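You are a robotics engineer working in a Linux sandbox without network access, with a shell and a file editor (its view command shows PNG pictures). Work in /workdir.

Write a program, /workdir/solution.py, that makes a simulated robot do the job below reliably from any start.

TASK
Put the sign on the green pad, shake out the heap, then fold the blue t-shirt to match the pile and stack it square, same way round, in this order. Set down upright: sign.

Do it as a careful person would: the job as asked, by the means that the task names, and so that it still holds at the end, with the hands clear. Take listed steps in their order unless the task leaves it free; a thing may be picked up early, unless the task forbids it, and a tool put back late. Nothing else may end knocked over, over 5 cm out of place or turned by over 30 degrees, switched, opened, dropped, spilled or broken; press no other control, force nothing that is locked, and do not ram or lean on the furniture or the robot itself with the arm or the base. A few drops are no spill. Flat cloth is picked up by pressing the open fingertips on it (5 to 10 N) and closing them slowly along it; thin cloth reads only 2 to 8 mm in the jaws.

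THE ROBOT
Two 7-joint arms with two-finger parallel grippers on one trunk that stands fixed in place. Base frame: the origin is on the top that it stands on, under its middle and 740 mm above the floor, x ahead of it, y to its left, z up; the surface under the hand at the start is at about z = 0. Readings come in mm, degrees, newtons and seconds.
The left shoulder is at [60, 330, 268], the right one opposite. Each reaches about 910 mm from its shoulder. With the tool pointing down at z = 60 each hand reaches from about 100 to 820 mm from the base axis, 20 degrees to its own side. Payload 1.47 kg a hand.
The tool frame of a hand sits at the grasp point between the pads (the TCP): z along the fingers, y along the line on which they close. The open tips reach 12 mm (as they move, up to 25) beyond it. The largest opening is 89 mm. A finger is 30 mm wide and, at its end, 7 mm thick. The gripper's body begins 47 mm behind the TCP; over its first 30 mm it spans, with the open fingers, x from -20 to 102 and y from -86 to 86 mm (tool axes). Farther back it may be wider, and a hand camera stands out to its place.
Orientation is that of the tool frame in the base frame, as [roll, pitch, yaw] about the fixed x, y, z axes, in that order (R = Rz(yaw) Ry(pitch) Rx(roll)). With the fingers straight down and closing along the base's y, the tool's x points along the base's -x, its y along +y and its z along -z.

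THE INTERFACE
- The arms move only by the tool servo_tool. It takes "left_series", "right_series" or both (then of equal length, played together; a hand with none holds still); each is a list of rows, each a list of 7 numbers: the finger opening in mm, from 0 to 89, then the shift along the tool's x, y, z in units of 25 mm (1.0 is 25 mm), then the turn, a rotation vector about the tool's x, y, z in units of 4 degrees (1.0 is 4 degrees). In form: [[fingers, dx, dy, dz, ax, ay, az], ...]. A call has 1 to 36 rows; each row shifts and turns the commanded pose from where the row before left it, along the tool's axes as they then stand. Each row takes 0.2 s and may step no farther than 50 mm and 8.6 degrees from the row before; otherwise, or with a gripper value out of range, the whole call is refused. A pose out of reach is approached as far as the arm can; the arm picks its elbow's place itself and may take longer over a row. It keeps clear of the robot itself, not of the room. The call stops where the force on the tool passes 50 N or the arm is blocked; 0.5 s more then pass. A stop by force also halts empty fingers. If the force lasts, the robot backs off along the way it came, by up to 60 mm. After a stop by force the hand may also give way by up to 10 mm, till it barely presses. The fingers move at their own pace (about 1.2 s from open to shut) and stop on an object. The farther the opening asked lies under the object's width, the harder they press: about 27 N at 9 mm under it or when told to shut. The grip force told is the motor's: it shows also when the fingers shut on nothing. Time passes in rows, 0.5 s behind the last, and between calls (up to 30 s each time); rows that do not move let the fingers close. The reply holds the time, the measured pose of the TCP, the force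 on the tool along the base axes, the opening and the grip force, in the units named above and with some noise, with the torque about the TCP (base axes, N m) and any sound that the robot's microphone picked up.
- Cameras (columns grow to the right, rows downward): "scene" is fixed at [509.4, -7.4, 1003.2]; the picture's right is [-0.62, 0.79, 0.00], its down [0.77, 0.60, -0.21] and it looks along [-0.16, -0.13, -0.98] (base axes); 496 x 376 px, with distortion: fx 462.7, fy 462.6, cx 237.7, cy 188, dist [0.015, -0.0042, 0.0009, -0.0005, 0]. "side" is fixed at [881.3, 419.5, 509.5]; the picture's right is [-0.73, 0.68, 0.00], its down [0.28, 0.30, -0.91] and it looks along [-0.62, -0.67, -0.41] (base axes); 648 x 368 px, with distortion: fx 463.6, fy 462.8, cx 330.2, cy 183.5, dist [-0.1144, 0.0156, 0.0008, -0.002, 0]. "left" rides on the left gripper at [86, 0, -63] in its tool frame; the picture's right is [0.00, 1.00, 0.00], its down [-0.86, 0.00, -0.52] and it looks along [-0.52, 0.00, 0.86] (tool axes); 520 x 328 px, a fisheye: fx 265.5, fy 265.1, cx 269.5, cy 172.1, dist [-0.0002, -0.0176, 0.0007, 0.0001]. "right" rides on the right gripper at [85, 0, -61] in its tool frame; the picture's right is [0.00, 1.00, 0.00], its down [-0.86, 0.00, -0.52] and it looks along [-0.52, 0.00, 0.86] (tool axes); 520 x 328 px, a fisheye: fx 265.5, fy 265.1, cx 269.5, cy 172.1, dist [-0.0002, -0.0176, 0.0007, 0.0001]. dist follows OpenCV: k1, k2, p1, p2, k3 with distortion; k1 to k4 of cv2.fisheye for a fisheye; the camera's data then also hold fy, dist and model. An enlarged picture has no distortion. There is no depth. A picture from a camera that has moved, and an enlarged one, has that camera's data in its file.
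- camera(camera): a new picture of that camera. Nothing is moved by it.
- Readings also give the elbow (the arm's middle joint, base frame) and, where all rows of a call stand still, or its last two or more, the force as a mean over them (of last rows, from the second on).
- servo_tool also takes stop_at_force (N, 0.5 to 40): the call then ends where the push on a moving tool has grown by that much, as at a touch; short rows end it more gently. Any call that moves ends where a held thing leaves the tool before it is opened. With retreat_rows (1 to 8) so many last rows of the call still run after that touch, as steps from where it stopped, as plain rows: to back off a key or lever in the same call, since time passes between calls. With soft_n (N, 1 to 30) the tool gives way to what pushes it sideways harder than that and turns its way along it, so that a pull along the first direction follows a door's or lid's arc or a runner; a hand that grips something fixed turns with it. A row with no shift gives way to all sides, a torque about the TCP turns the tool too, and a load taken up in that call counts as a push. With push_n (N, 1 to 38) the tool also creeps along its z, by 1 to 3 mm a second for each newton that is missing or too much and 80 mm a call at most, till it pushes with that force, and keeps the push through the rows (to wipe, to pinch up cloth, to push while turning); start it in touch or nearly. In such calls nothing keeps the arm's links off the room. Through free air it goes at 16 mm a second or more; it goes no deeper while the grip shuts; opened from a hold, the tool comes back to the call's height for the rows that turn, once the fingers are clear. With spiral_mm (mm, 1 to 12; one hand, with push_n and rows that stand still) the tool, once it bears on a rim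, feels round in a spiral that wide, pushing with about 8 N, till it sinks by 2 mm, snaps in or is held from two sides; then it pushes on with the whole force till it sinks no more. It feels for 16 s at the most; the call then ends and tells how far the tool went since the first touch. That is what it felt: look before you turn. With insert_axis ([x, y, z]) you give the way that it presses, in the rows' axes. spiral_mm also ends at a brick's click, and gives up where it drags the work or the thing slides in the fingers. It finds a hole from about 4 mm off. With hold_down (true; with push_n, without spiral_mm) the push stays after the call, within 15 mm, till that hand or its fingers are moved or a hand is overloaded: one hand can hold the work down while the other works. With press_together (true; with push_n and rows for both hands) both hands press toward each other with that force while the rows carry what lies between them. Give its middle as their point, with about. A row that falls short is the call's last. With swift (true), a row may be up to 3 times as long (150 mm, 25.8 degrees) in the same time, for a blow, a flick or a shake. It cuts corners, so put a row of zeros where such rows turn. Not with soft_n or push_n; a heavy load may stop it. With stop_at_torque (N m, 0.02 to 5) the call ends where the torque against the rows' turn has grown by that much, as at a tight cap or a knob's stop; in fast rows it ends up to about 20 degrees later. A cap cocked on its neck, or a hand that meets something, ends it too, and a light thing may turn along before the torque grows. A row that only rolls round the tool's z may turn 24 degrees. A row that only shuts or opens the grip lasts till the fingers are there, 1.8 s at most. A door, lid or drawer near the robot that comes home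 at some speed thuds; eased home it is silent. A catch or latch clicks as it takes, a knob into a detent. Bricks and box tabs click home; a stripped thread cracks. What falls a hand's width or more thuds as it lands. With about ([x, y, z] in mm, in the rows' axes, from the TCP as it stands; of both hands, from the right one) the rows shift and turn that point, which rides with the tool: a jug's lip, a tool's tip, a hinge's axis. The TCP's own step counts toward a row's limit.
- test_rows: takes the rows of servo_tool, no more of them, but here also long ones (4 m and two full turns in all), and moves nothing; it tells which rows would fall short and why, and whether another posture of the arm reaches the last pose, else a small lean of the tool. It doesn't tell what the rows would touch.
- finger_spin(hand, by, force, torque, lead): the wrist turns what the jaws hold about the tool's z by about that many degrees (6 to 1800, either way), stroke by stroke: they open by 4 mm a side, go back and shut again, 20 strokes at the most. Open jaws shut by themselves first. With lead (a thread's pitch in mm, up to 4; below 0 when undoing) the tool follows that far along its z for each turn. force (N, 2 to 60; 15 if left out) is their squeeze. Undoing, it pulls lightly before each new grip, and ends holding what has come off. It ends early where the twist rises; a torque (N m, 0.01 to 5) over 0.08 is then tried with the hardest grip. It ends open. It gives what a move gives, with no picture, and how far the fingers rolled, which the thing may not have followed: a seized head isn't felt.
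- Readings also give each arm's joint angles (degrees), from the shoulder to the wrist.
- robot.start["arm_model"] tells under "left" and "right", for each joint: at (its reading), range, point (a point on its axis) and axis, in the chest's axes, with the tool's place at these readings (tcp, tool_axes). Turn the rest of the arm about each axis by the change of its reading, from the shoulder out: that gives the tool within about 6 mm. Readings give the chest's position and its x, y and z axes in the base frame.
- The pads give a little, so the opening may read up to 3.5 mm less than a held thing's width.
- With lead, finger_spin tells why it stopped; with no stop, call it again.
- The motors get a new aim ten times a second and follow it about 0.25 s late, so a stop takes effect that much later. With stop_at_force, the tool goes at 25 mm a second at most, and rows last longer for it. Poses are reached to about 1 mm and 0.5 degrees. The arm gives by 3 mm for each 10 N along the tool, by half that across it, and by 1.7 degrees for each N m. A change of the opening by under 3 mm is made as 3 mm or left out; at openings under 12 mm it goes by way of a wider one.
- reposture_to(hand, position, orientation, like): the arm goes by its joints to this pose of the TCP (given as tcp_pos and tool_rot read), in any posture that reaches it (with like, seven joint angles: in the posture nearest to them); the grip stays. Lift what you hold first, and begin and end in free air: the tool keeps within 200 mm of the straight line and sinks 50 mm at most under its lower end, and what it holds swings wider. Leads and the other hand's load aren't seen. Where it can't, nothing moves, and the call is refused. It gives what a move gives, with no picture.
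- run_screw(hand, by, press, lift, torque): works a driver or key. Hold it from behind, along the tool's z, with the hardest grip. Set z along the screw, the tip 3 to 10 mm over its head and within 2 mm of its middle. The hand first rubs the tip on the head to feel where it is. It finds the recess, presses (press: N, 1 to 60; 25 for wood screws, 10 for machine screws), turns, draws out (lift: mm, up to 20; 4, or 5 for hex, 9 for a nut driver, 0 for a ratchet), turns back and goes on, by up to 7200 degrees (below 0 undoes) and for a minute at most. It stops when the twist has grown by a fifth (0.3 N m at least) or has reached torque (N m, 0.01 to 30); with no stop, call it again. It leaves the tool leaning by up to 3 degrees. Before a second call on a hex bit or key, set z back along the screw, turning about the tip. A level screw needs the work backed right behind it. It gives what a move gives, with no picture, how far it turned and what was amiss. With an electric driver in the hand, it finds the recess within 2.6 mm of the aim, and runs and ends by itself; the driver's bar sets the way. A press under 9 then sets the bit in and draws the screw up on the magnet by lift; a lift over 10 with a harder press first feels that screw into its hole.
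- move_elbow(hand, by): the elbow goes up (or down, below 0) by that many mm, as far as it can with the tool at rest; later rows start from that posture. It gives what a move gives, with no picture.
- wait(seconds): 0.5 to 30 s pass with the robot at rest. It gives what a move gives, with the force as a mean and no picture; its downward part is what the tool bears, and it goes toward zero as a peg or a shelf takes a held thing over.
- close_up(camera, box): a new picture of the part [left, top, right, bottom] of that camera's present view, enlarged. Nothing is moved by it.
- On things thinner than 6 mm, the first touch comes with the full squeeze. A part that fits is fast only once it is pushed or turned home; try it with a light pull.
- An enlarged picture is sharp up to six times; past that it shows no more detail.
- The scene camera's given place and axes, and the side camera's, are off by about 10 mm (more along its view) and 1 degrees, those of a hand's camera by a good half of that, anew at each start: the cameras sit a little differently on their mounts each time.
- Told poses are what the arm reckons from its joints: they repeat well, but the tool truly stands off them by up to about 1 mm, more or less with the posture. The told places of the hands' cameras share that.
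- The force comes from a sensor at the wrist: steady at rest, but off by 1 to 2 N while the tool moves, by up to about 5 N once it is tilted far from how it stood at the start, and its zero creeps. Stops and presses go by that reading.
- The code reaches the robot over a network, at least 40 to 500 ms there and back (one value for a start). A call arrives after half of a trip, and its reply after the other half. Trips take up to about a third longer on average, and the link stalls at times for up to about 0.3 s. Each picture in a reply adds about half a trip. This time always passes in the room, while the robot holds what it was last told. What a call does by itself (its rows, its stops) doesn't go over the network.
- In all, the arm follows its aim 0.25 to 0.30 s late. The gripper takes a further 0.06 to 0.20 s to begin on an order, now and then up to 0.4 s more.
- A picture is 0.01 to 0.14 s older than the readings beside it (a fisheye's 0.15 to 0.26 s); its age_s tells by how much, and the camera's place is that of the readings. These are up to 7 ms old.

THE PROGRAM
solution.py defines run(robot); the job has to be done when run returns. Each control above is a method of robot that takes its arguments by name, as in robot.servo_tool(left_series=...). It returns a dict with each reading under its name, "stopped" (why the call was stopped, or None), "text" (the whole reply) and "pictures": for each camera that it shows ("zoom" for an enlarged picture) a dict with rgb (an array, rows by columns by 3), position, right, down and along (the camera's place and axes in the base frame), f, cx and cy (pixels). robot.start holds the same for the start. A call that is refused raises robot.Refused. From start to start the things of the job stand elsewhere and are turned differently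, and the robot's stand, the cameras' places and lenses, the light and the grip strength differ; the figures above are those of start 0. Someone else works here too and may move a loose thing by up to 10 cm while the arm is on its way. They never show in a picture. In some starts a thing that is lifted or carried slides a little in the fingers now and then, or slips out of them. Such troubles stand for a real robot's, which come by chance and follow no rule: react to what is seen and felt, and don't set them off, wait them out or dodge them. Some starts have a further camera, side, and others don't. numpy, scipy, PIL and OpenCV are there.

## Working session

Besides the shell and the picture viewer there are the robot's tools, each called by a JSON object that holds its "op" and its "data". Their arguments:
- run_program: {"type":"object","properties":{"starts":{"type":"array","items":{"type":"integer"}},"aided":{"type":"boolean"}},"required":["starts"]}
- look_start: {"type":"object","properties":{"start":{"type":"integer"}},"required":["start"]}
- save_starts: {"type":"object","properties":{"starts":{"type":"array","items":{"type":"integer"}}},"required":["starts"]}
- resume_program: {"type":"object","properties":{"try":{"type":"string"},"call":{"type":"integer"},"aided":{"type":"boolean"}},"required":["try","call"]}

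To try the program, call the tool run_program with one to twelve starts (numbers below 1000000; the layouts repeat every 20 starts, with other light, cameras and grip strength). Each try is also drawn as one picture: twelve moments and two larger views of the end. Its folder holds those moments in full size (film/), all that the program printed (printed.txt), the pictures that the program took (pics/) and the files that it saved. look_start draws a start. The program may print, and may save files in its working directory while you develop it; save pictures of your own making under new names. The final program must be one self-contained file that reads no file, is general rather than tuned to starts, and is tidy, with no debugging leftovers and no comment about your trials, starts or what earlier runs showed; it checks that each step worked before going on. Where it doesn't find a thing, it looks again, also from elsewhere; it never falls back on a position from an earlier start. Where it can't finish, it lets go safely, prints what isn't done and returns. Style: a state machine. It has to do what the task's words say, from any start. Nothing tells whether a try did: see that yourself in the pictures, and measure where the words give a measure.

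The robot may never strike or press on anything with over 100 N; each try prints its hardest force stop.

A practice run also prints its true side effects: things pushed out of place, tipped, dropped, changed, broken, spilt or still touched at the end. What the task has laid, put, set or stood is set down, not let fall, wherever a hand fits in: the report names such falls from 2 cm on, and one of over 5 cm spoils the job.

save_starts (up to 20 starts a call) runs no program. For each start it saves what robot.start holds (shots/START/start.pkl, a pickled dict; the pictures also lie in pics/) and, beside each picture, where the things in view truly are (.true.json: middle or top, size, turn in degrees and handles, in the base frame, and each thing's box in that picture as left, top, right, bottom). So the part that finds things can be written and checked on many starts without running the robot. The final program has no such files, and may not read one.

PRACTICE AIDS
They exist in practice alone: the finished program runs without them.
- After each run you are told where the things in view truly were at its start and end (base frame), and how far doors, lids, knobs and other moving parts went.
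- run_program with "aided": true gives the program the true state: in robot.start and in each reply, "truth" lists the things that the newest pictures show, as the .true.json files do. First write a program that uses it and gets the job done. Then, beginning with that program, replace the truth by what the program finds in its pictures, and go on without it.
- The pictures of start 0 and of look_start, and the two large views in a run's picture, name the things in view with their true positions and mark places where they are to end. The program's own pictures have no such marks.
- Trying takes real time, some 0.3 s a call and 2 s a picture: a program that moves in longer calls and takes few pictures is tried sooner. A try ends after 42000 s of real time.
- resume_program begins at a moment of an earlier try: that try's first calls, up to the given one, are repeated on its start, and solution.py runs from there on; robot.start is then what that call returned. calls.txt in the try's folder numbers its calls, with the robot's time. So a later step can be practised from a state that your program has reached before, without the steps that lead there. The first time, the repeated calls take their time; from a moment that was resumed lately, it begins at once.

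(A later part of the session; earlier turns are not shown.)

View /workdir/v/b.jpg

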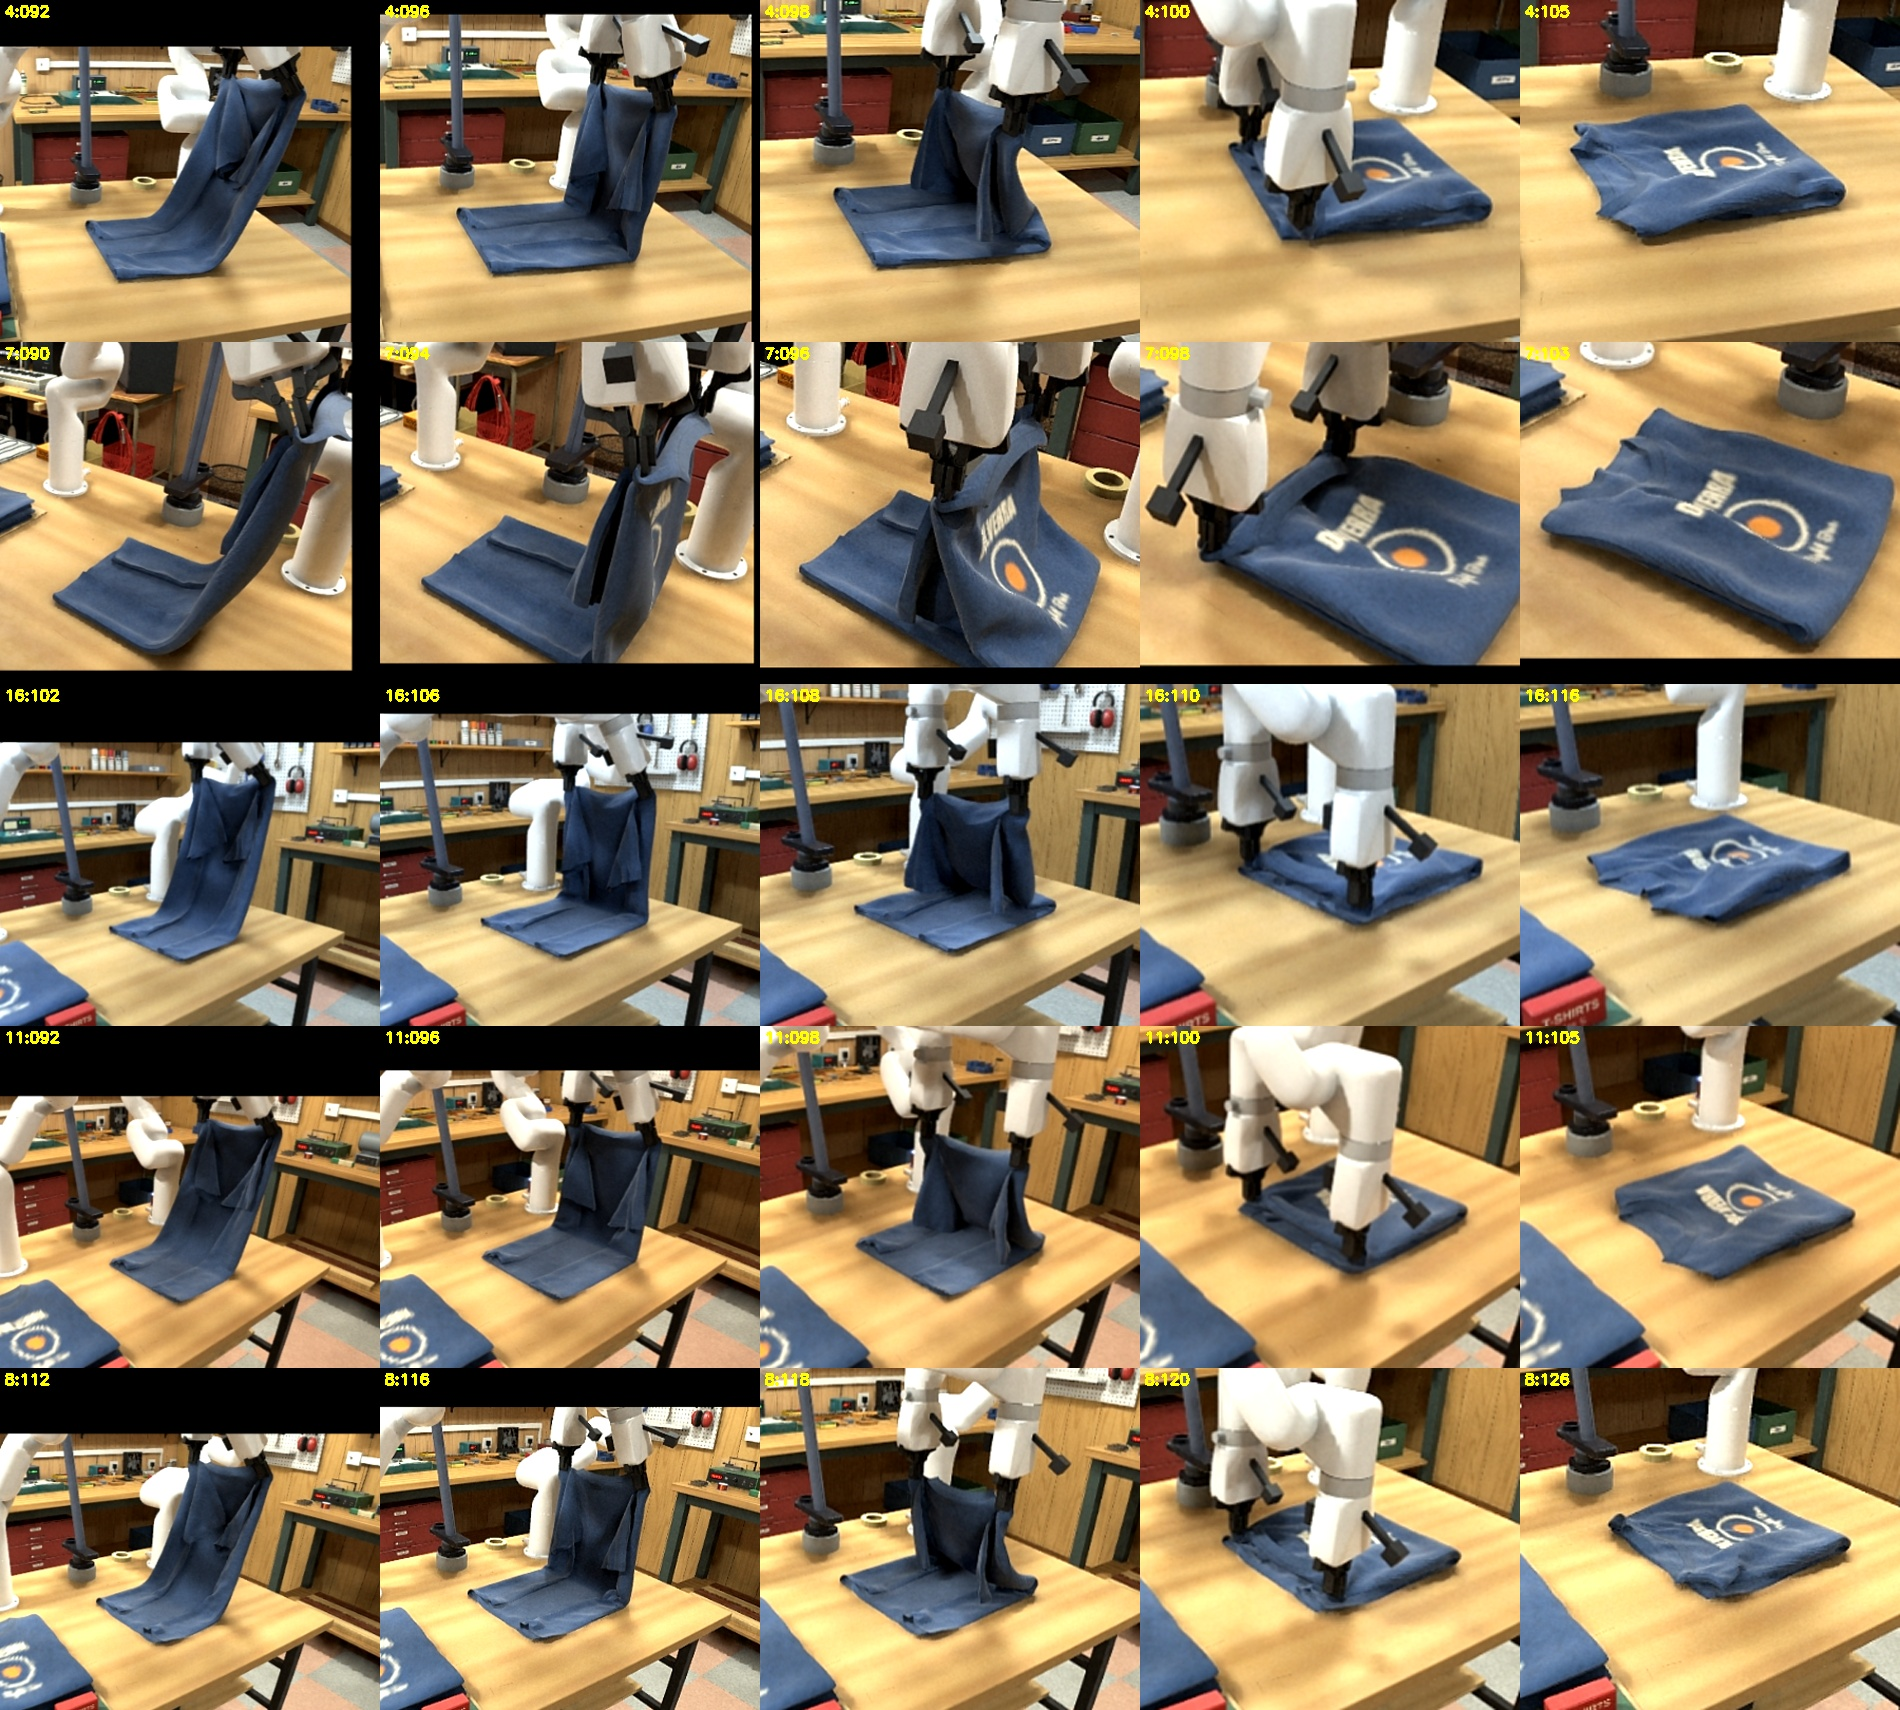

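View /workdir/v/a.jpg

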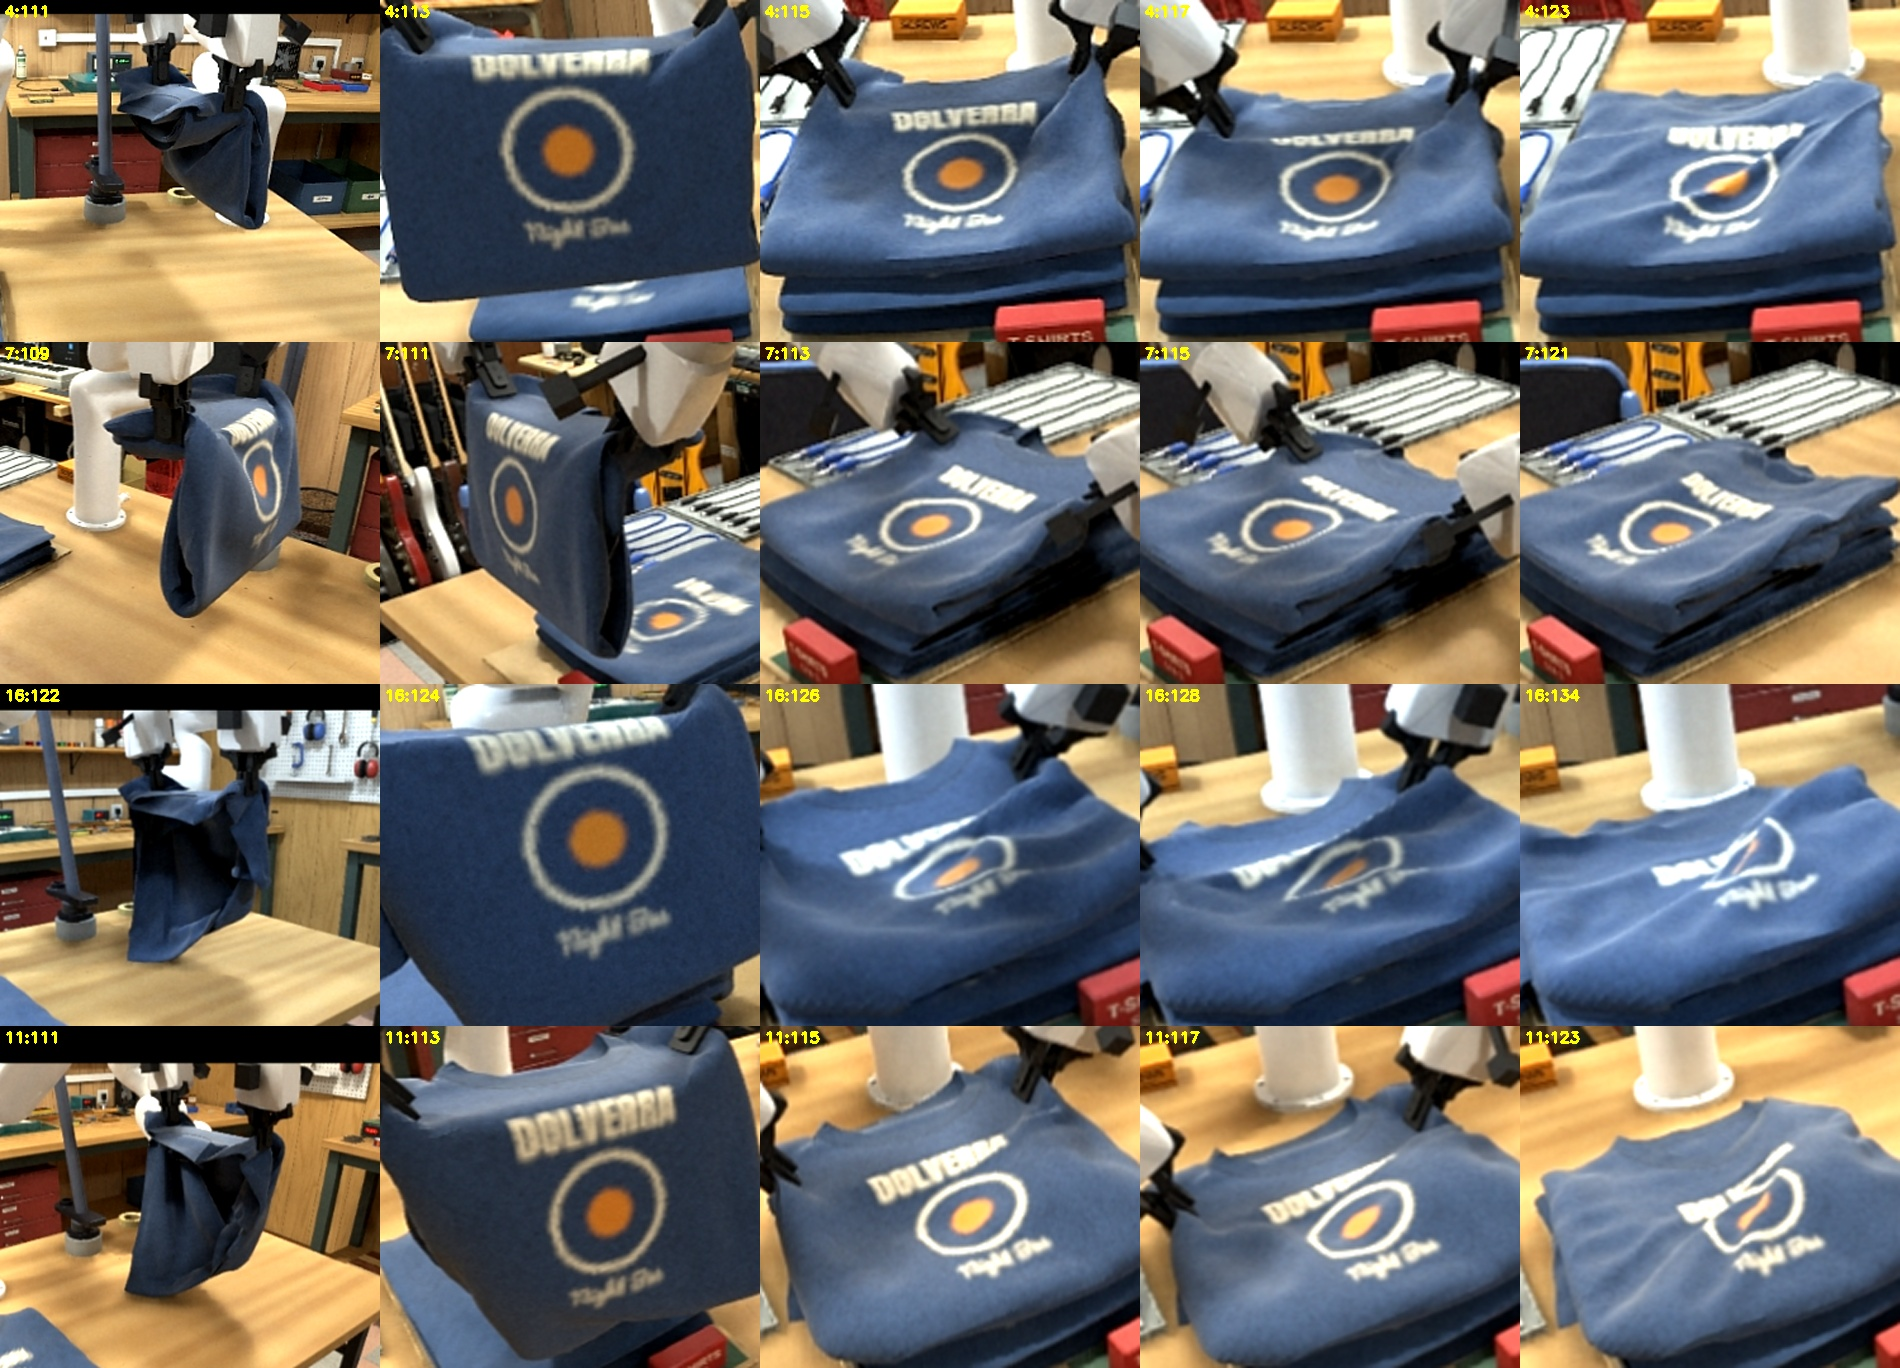

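```bash
cd /workdir; python3 - <<'E'
import json,pickle,glob,os,numpy as np,re
for t in json.load(open('shots/4/pics/000_scene.true.json'))['things']:
    if 'folded' in t['name'] or 'pad' in t['name'] or 'sign'==t['name']: print(t)
for s in (4,7,16,11,8):
    d=f'runs/022_start{s}'; rec=pickle.load(open(d+'/rec.pkl','rb'))
    k0=int(os.path.basename(sorted(glob.glob(d+'/states/???_fold_collar.pkl'))[-1])[:3]); print('---',s,k0)
    last=None
    for i,(n,kw,r,t) in enumerate(rec):
        if i<k0: continue
        if n=='servo_tool':
            hands=[(np.round(r[h+'_tcp_pos']).astype(int).tolist(),r[h+'_gripper_width']) for h in('left','right')]
            if 'push_n' in kw: print(i,'pinch',hands)
        for x in r.get('truth') or []:
            if x['name'].startswith('blue'):
                row=(np.array(x['own_corners']).astype(int).tolist(),np.array(x['neck']).astype(int).tolist())
                if last is None or np.abs(np.array(row[0])-last).max()>3: print(i,row)
                last=np.array(row[0])
E
```

```text
{'name': 'sign', 'centre': [597.0, -136.0, 20.0], 'size': [80.0, 26.0, 40.0], 'yaw': 98.0, 'tilt': 0, 'foot_top_z': [0.0, 40.0], 'box': [342, 171, 370, 216]}
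{'name': 'green pad', 'top': [585.0, -336.0, 6.0], 'size': [130.0, 56.0], 'yaw': 91.0}
{'name': 'folded tour t-shirt', 'centre': [376.0, -417.0, 35.0], 'size': [286.0, 372.0, 20.0], 'yaw': 92.0, 'tilt': 0, 'foot_top_z': [26.0, 45.0], 'box': [165, 268, 358, 384]}
{'name': 'folded tour t-shirt', 'centre': [370.0, -411.0, 15.0], 'size': [286.0, 372.0, 20.0], 'yaw': 90.0, 'tilt': 0, 'foot_top_z': [2.0, 28.0], 'box': [166, 268, 360, 331]}
--- 4 85
85 ([[388, -438, 71], [310, -426, 129], [401, 80, 5], [403, 87, 24]], [338, 194, 3])
86 ([[382, -436, 60], [305, -421, 61], [401, 80, 5], [403, 87, 24]], [338, 194, 3])
90 pinch [([220, 169, 29], 6.4), ([463, 169, 28], 4.1)]
90 ([[382, -436, 60], [304, -421, 61], [401, 95, 5], [405, 102, 24]], [333, 199, 7])
91 ([[375, -37, 15], [287, -27, 15], [381, 288, 291], [454, 245, 228]], [330, 316, 409])
92 ([[375, -37, 15], [287, -27, 15], [372, 282, 281], [449, 238, 229]], [330, 316, 409])
93 ([[375, -38, 15], [287, -27, 15], [306, 270, 166], [478, 228, 155]], [331, 283, 331])
94 ([[375, -38, 15], [287, -27, 15], [309, 274, 168], [476, 226, 155]], [331, 283, 331])
95 ([[375, -38, 15], [287, -27, 15], [301, 274, 165], [480, 224, 156]], [331, 283, 331])
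96 ([[375, -38, 15], [287, -27, 15], [302, 275, 166], [480, 229, 156]], [331, 283, 331])
97 ([[375, -38, 15], [287, -27, 15], [235, 82, 66], [461, 128, 62]], [332, 178, 232])
98 ([[375, -38, 15], [287, -27, 15], [257, 92, 64], [467, 136, 62]], [333, 178, 232])
99 ([[375, -40, 15], [290, -31, 15], [214, 68, 8], [455, 96, 9]], [335, -6, 35])
101 ([[376, -104, 10], [292, -98, 14], [211, -3, 9], [450, 40, 9]], [349, -130, 7])
109 pinch [([224, -55, 35], 9.7), ([455, -27, 33], 8.0)]
109 ([[387, -98, 10], [291, -96, 11], [214, -6, 15], [452, 41, 11]], [354, -123, 5])
110 ([[396, -15, 296], [276, -15, 308], [206, 74, 334], [446, 103, 309]], [344, -25, 313])
112 ([[468, -478, 253], [486, -359, 256], [565, -295, 291], [566, -537, 268]], [466, -426, 270])
114 ([[239, -464, 52], [265, -355, 58], [350, -301, 87], [375, -539, 70]], [233, -422, 55])
116 ([[238, -464, 50], [261, -360, 53], [349, -298, 61], [378, -541, 58]], [229, -424, 47])
118 ([[237, -462, 50], [259, -356, 57], [347, -290, 57], [376, -542, 56]], [218, -407, 47])
--- 7 83
83 ([[383, -442, 65], [299, -420, 64], [394, 85, 6], [396, 90, 27]], [334, 198, 3])
88 pinch [([213, 165, 29], 7.6), ([458, 166, 30], 3.6)]
88 ([[384, -441, 66], [299, -419, 64], [395, 102, 5], [398, 108, 27]], [335, 196, 5])
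89 ([[368, -33, 20], [280, -18, 20], [285, 266, 256], [437, 238, 237]], [334, 325, 401])
90 ([[368, -33, 20], [280, -18, 20], [285, 272, 255], [436, 237, 237]], [334, 325, 401])
91 ([[367, -33, 20], [280, -18, 20], [275, 236, 164], [485, 230, 165]], [334, 290, 312])
92 ([[367, -33, 20], [280, -18, 20], [274, 231, 164], [485, 225, 166]], [334, 290, 312])
93 ([[367, -33, 20], [280, -18, 20], [271, 218, 164], [485, 219, 166]], [334, 290, 312])
94 ([[367, -33, 20], [280, -18, 20], [274, 232, 164], [487, 230, 166]], [334, 290, 312])
95 ([[368, -33, 20], [280, -18, 20], [241, 97, 69], [472, 119, 75]], [333, 187, 210])
96 ([[368, -33, 20], [280, -18, 20], [237, 96, 69], [481, 136, 75]], [334, 187, 210])
97 ([[367, -34, 20], [282, -22, 17], [205, 72, 9], [435, 75, 8]], [334, 18, 31])
99 ([[369, -85, 20], [286, -83, 18], [202, 6, 9], [432, 30, 11]], [350, -108, 65])
107 pinch [([208, -45, 36], 8.4), ([448, -18, 33], 7.1)]
107 ([[373, -82, 17], [282, -84, 11], [202, 8, 10], [435, 30, 8]], [345, -112, 2])
108 ([[367, 4, 315], [272, -3, 315], [196, 85, 329], [422, 105, 319]], [334, -20, 310])
110 ([[485, -465, 262], [487, -371, 265], [574, -306, 278], [571, -530, 275]], [467, -429, 267])
112 ([[247, -457, 61], [252, -362, 63], [362, -302, 68], [363, -527, 65]], [227, -424, 65])
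114 ([[247, -459, 56], [251, -364, 61], [366, -300, 56], [366, -526, 58]], [227, -425, 48])
116 ([[247, -458, 57], [249, -369, 61], [365, -298, 56], [365, -527, 58]], [225, -428, 47])
--- 16 95
95 ([[422, -409, 56], [311, -395, 70], [414, 136, 6], [408, 139, 13]], [347, 247, 3])
100 pinch [([225, 221, 29], 5.9), ([474, 220, 29], 4.4)]
100 ([[423, -397, 56], [312, -384, 70], [412, 150, 6], [408, 154, 13]], [340, 253, 10])
101 ([[424, -18, 10], [314, -6, 19], [347, 303, 268], [462, 274, 234]], [331, 354, 407])
103 ([[424, -18, 10], [313, -7, 19], [313, 288, 164], [484, 265, 150]], [333, 321, 319])
104 ([[424, -18, 10], [313, -7, 19], [313, 293, 165], [485, 252, 152]], [333, 321, 319])
105 ([[424, -18, 10], [313, -7, 19], [310, 283, 163], [491, 265, 152]], [333, 321, 319])
107 ([[424, -18, 10], [313, -7, 19], [275, 97, 68], [470, 132, 61]], [338, 210, 227])
108 ([[424, -18, 10], [313, -7, 19], [252, 91, 68], [479, 142, 61]], [339, 209, 226])
109 ([[424, -24, 9], [315, -12, 16], [227, 80, 12], [487, 110, 9]], [347, 20, 40])
111 ([[425, -77, 8], [321, -71, 18], [231, 22, 13], [490, 56, 10]], [367, -88, 65])
112 ([[425, -78, 7], [322, -73, 11], [231, 22, 14], [495, 52, 9]], [370, -102, 5])
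120 pinch [([248, -30, 34], 8.8), ([480, -13, 34], 7.7)]
120 ([[434, -75, 7], [315, -73, 9], [236, 18, 22], [500, 56, 10]], [362, -104, 2])
121 ([[238, -10, 2], [252, 35, 268], [227, 101, 350], [491, 84, 208]], [357, -2, 311])
123 ([[410, -257, 11], [523, -331, 226], [572, -291, 302], [525, -549, 171]], [476, -427, 268])
125 ([[395, -265, 16], [340, -299, 47], [350, -297, 85], [388, -563, 8]], [228, -420, 83])
127 ([[396, -264, 16], [341, -299, 46], [352, -294, 70], [388, -563, 8]], [231, -421, 47])
129 ([[397, -265, 15], [344, -293, 47], [354, -279, 67], [388, -565, 7]], [219, -392, 47])
--- 11 85
85 ([[420, -404, 51], [295, -395, 64], [418, 123, 5], [429, 150, 20]], [353, 252, 2])
90 pinch [([236, 221, 29], 6.4), ([481, 226, 28], 3.2)]
90 ([[420, -396, 51], [297, -387, 65], [418, 135, 5], [428, 163, 21]], [353, 249, 14])
91 ([[412, -58, 9], [295, -54, 18], [338, 235, 249], [487, 231, 222]], [345, 323, 402])
92 ([[412, -58, 9], [295, -54, 18], [267, 246, 233], [487, 230, 223]], [345, 323, 401])
93 ([[412, -58, 9], [295, -54, 18], [253, 210, 160], [513, 233, 140]], [346, 289, 329])
94 ([[412, -58, 9], [295, -54, 18], [262, 203, 160], [517, 239, 139]], [345, 289, 328])
95 ([[412, -58, 9], [295, -54, 18], [246, 204, 163], [514, 235, 140]], [345, 289, 328])
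96 ([[412, -58, 9], [295, -54, 18], [256, 202, 161], [515, 236, 140]], [345, 289, 328])
97 ([[412, -58, 9], [295, -54, 18], [266, 71, 63], [497, 121, 36]], [349, 163, 229])
98 ([[412, -58, 9], [295, -54, 18], [272, 68, 63], [497, 120, 36]], [349, 163, 229])
99 ([[412, -61, 8], [295, -58, 16], [266, 55, 8], [507, 106, 3]], [354, -24, 41])
101 ([[406, -91, 7], [290, -72, 16], [274, 42, 9], [526, 45, 1]], [358, -119, 2])
108 ([[406, -91, 7], [291, -73, 11], [274, 42, 8], [526, 45, 2]], [358, -120, 2])
109 pinch [([252, -34, 33], 8.4), ([494, -44, 34], 6.4)]
109 ([[412, -88, 8], [287, -73, 8], [274, 40, 9], [529, 47, 2]], [358, -117, 2])
110 ([[259, -63, 4], [275, 15, 334], [284, 102, 314], [517, 34, 227]], [363, -25, 337])
112 ([[408, -256, 13], [513, -331, 298], [590, -325, 267], [516, -544, 199]], [474, -417, 303])
114 ([[409, -259, 4], [297, -314, 50], [387, -313, 77], [413, -565, 44]], [239, -412, 79])
116 ([[409, -259, 4], [299, -319, 46], [388, -314, 70], [412, -566, 44]], [243, -412, 49])
118 ([[409, -260, 3], [303, -317, 47], [392, -308, 71], [413, -567, 42]], [232, -388, 47])
--- 8 105
105 ([[419, -385, 72], [293, -377, 68], [402, 149, 6], [405, 148, 20]], [328, 258, 2])
110 pinch [([208, 231, 29], 6.0), ([457, 231, 30], 3.6)]
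110 ([[422, -378, 72], [293, -371, 67], [401, 161, 6], [404, 161, 20]], [332, 257, 12])
111 ([[424, -50, 22], [285, -48, 19], [356, 289, 272], [442, 253, 219]], [321, 314, 402])
113 ([[424, -50, 22], [285, -48, 19], [288, 271, 153], [473, 237, 136]], [323, 279, 322])
117 ([[424, -50, 22], [285, -48, 19], [308, 108, 61], [459, 125, 36]], [331, 157, 224])
118 ([[424, -50, 22], [285, -48, 19], [304, 105, 61], [457, 124, 35]], [331, 157, 223])
119 ([[417, -58, 14], [286, -53, 18], [243, 44, 9], [463, 101, 13]], [341, -23, 35])
121 ([[416, -59, 7], [288, -55, 18], [243, 44, 9], [462, 102, 14]], [341, -69, 8])
130 pinch [([219, 12, 36], 8.8), ([468, 26, 33], 6.0)]
130 ([[423, -57, 7], [287, -58, 16], [236, 41, 5], [466, 103, 14]], [345, -68, 6])
131 ([[206, 30, 2], [207, 34, 243], [226, 132, 308], [448, 113, 196]], [342, 32, 278])
```

```bash
cd /workdir; sed -n '/== fetch_sign 1/,/== fetch_sign 4/p' runs/022_start12/log.txt | grep -v truth | cut -c1-200; echo; sed -n '/== fetch_sign 1/,/== place_sign/p' runs/022_start16/log.txt | grep -v truth | cut -c1-200; echo;  sed -n '/== take_end 1/,/== take_tip 2/p' runs/022_start8/log.txt | cut -c1-220; for s in 4 7 16 11; do grep -E "^ #" runs/022_start$s/log.txt | tail -1 | cut -c1-50; done
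```

```text
== fetch_sign 1
 #22 look_from real 107 t=24.8  | r [479, -193, 520, 18, 23, 8] F[0.3, -0.2, 0.2] w88.7
sign [(array([ 596., -184.]), array([78., 24.]), -80.5)]
 #24 hover real 120 t=27.9  | r [596, -184, 160, 99, 0, 0] F[-0.4, -0.1, -0.1] w70.0
sign [(array([ 597., -186.]), array([76., 26.]), -81.3)]
 #26 fetch_sign real 130 t=30.2  | r [596, -187, 51, 99, 0, 0] F[0.2, 0.0, -0.2] w70.0
 #27 fetch_sign real 139 t=32.5  | r [596, -187, 15, 99, 0, 0] F[0.2, -0.1, -0.1] w70.0
 #28 fetch_sign real 148 t=34.8  | r [596, -187, 15, 99, 0, 0] F[0.3, 0.1, 0.0] w25.8
== place_sign 1
 #29 place_sign real 164 t=37.9  | r [606, -336, 42, 93, 0, 0] F[1.0, 0.1, 1.9] w25.8
 #30 place_sign real 174 t=39.2 stopped in row 2 (right hand): the force on the tool changed by as muc | r [606, -336, 41, 93, 0, 0] F[-0.2, -0.5, 0.2] w25.8
 #31 leave_sign real 182 t=41.7  | r [606, -335, 76, 93, 0, 0] F[0.1, -0.2, -0.2] w35.4
== check_sign 1
 #32 hover real 186 t=43.3  | r [606, -335, 160, 93, 0, 0] F[0.0, -0.3, -0.1] w70.0
 #34 look_from real 197 t=45.9  | r [442, -380, 431, -8, 24, -4] F[0.7, -0.2, 0.2] w70.0
pad [ 599. -335.] [125.  47.] -87.6 pile [ 396. -420.] [368. 287.] 1.5
sign [(array([ 606., -320.]), array([77., 26.]), -87.1)]
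== fetch_sign 2
 #36 hover real 208 t=49.2  | r [606, -318, 160, 93, 0, -1] F[0.0, -0.3, -0.2] w70.0
sign [(array([ 607., -322.]), array([80., 27.]), -86.6)]
 #38 fetch_sign real 218 t=51.8  | r [606, -321, 52, 93, 0, 0] F[-0.2, -0.2, 0.2] w70.0
 #39 fetch_sign real 229 t=54.0 stopped in row 7 (right hand): the force on the tool changed by as muc | r [608, -322, 30, 93, 0, 0] F[0.1, 0.1, 0.3] w70.0
 #40 leave_sign real 242 t=56.0  | r [606, -321, 74, 94, 0, 0] F[-0.3, -0.3, -0.2] w70.0
== check_sign 2
 #41 hover real 248 t=57.6  | r [607, -321, 160, 93, 0, 0] F[-0.2, -0.2, -0.1] w70.0
 #43 look_from real 259 t=60.3  | r [442, -389, 430, -9, 24, -4] F[0.5, -0.3, 0.2] w70.0
sign [(array([ 606., -320.]), array([77., 26.]), -87.5)]
== fetch_sign 3
 #45 hover real 273 t=63.8  | r [605, -319, 160, 92, 0, 0] F[0.0, -0.5, -0.3] w70.0
sign [(array([ 606., -322.]), array([80., 27.]), -86.8)]
 #47 fetch_sign real 283 t=66.2  | r [605, -322, 51, 93, 0, 0] F[-0.2, -0.1, -0.1] w70.0
 #48 fetch_sign real 294 t=68.4 stopped in row 7 (right hand): the force on the tool changed by as muc | r [606, -321, 29, 93, 0, 0] F[0.2, -0.2, 0.7] w70.0
 #49 leave_sign real 305 t=70.5  | r [605, -322, 75, 93, 0, 0] F[0.0, -0.2, -0.1] w70.0
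== check_sign 3
 #50 hover real 310 t=72.1  | r [605, -321, 161, 93, 0, 0] F[-0.2, -0.4, -0.3] w70.0
 #52 look_from real 320 t=74.7  | r [441, -392, 430, -9, 24, -4] F[0.6, -0.1, 0.2] w70.0
pad [ 600. -350.] [97. 47.] -87.1 pile [ 394. -421.] [368. 289.] 1.4
sign [(array([ 606., -320.]), array([77., 26.]), -87.1)]
== fetch_sign 4

== fetch_sign 1
 #22 look_from real 111 t=23.8  | r [479, -193, 519, 18, 23, 7] F[-0.3, 0.9, 0.8] w88.9
sign [(array([ 590., -190.]), array([76., 24.]), -90.0)]
 #24 hover real 122 t=26.6  | r [589, -190, 160, 90, 0, 0] F[0.0, 0.0, 0.0] w70.0
sign [(array([ 589., -192.]), array([76., 26.]), -90.0)]
 #26 fetch_sign real 132 t=28.9  | r [588, -192, 52, 90, 0, 0] F[-0.1, 0.0, 0.1] w70.0
 #27 fetch_sign real 140 t=31.2  | r [588, -193, 14, 90, 0, 0] F[0.0, -0.1, -0.1] w70.0
 #28 fetch_sign real 145 t=33.0  | r [588, -193, 14, 90, 0, 0] F[0.0, 0.0, 0.0] w19.1
 #29 leave_sign real 153 t=35.9  | r [589, -192, 75, 90, 0, 0] F[0.2, -0.2, 0.0] w69.5
== check_sign 1
 #30 hover real 159 t=37.5  | r [589, -193, 160, 90, 0, 0] F[0.0, -0.2, 0.1] w69.5
 #32 look_from real 168 t=40.0  | r [427, -396, 430, -10, 24, -4] F[0.1, 1.3, 1.0] w69.5
pad [ 585. -347.] [126.  50.] -90.0 pile [ 380. -424.] [364. 284.] 0.0
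sign [(array([ 632., -108.]), array([65., 25.]), 86.4)]
== fetch_sign 2
 #34 hover real 178 t=43.3  | r [631, -108, 159, 86, 0, 0] F[0.1, 0.1, -0.1] w69.5
sign [(array([ 631., -102.]), array([76., 26.]), -90.0)]
 #36 fetch_sign real 187 t=45.7  | r [630, -102, 51, 90, 0, 0] F[0.1, 0.0, 0.0] w69.5
 #37 fetch_sign real 194 t=48.0  | r [630, -103, 14, 90, 0, 0] F[0.0, 0.1, 0.0] w69.5
 #38 fetch_sign real 203 t=50.4  | r [631, -103, 14, 90, 0, 0] F[-0.1, -0.1, 0.2] w26.0
== place_sign 1

== take_end 1
 #45 look_from real 755 t=61.6  | r [389, -10, 439, 44, 17, 17] F[0.2, 0.3, 0.3] w70.0
   #46 truth [[370, -50, 2], [345, 166, 14], [421, 477, 346], [360, -2, 19]] neck [344, 351, 92] top 377.0 open 0.21
   #46 cloth area 91368 ink 0 lie [213. 656.] turn 4.5 score 292 stray 824 up False neck 0.00 hem 0.12 seam 0.00 cov 0.187
end [366. -21.] 91
 #47 pinch real 840 t=64.6  | r [366, -22, 5, 1, 0, 0] F[-0.3, 0.8, 0.9] w50.0
 #48 pinch real 938 t=67.7  | r [367, -19, 5, 1, 0, 1] F[-0.3, 2.1, 7.0] w4.0
== spread 1
 #49 carry real 1125 t=73.6  | l [451, 436, 678, -80, 37, 10] F[-0.7, -1.0, -2.4] w5.2 | r [452, -213, 676, 1, 36, 10] F[0.3, 1.7, -1.1] w3.6
 #50 carry real 1206 t=75.8 stopped in row 8 (left hand): the force on the tool changed by as much | l [452, 460, 678, -80, 37, 10] F[-1.0, -3.4, -2.3] w5.2 | r [451, -237, 678, 2, 36, 11] F[-0.1, 3.8, -0.9] w3.6
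span 697
 #51 carry real 1461 t=83.0  | l [617, 426, 26, -80, 0, 0] F[0.0, -0.6, 0.2] w4.8 | r [618, -243, 25, 0, 0, 0] F[0.3, 0.5, 0.2] w3.6
 #52 let_go real 1530 t=85.3  | l [617, 426, 116, -80, 0, 0] F[-0.2, -0.1, 0.3] w36.0
== take_shoulder 1
 #53 look_from real 1587 t=87.5  | l [317, 141, 479, -36, 17, -12] F[-0.5, 0.5, 0.2] w36.0
   #54 truth [[614, -257, 23], [647, -21, 14], [635, 443, 10], [614, -242, 23]] neck [559, 129, 32] top 50.0 open 0.24
   unwind left time: 88.9 left_tcp_pos: [309.9, 144.6, 503.8] left_tool_rot: [-179.7, -20.8, -3 [44.0, -40.0, -3.0, 112.0, -4.0, 88.0, 4.0]
   #55 cloth area 55104 ink 0 lie [824. 465.] turn -6.5 score 412 stray 12 up False neck 0.00 hem 0.00 seam 0.44 cov 0.023
 #56 let_go real 1709 t=92.3  | r [619, -242, 114, 0, 0, 0] F[-0.1, 0.1, 0.1] w35.6
== study 2
 #57 look_from real 1718 t=95.1  | l [374, 265, 520, -11, 22, -4] F[-0.7, 0.1, -0.4] w36.0 | r [369, -69, 520, 40, 19, 15] F[0.2, 0.1, 0.2] w35.6
   #58 truth [[616, -275, 8], [649, -20, 14], [635, 443, 10], [628, -235, 27]] neck [560, 129, 32] top 49.0 open 0.24
   #59 truth [[616, -275, 8], [649, -20, 14], [635, 443, 10], [628, -235, 27]] neck [560, 129, 32] top 49.0 open 0.24
   #59 cloth area 69244 ink 0 lie [ 755. -252.] turn 175.1 score 384 stray 1884 up False neck 0.00 hem 0.06 seam 0.00 cov 0.054
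== take_tip 2
 #126 look_from real 6092 t=245.6  | r [487, -409,
 #124 look_from real 5763 t=239.3  | r [491, -414,
 #137 look_from real 6586 t=297.2  | r [487, -418,
 #126 look_from real 6601 t=279.4  | r [506, -419,
```

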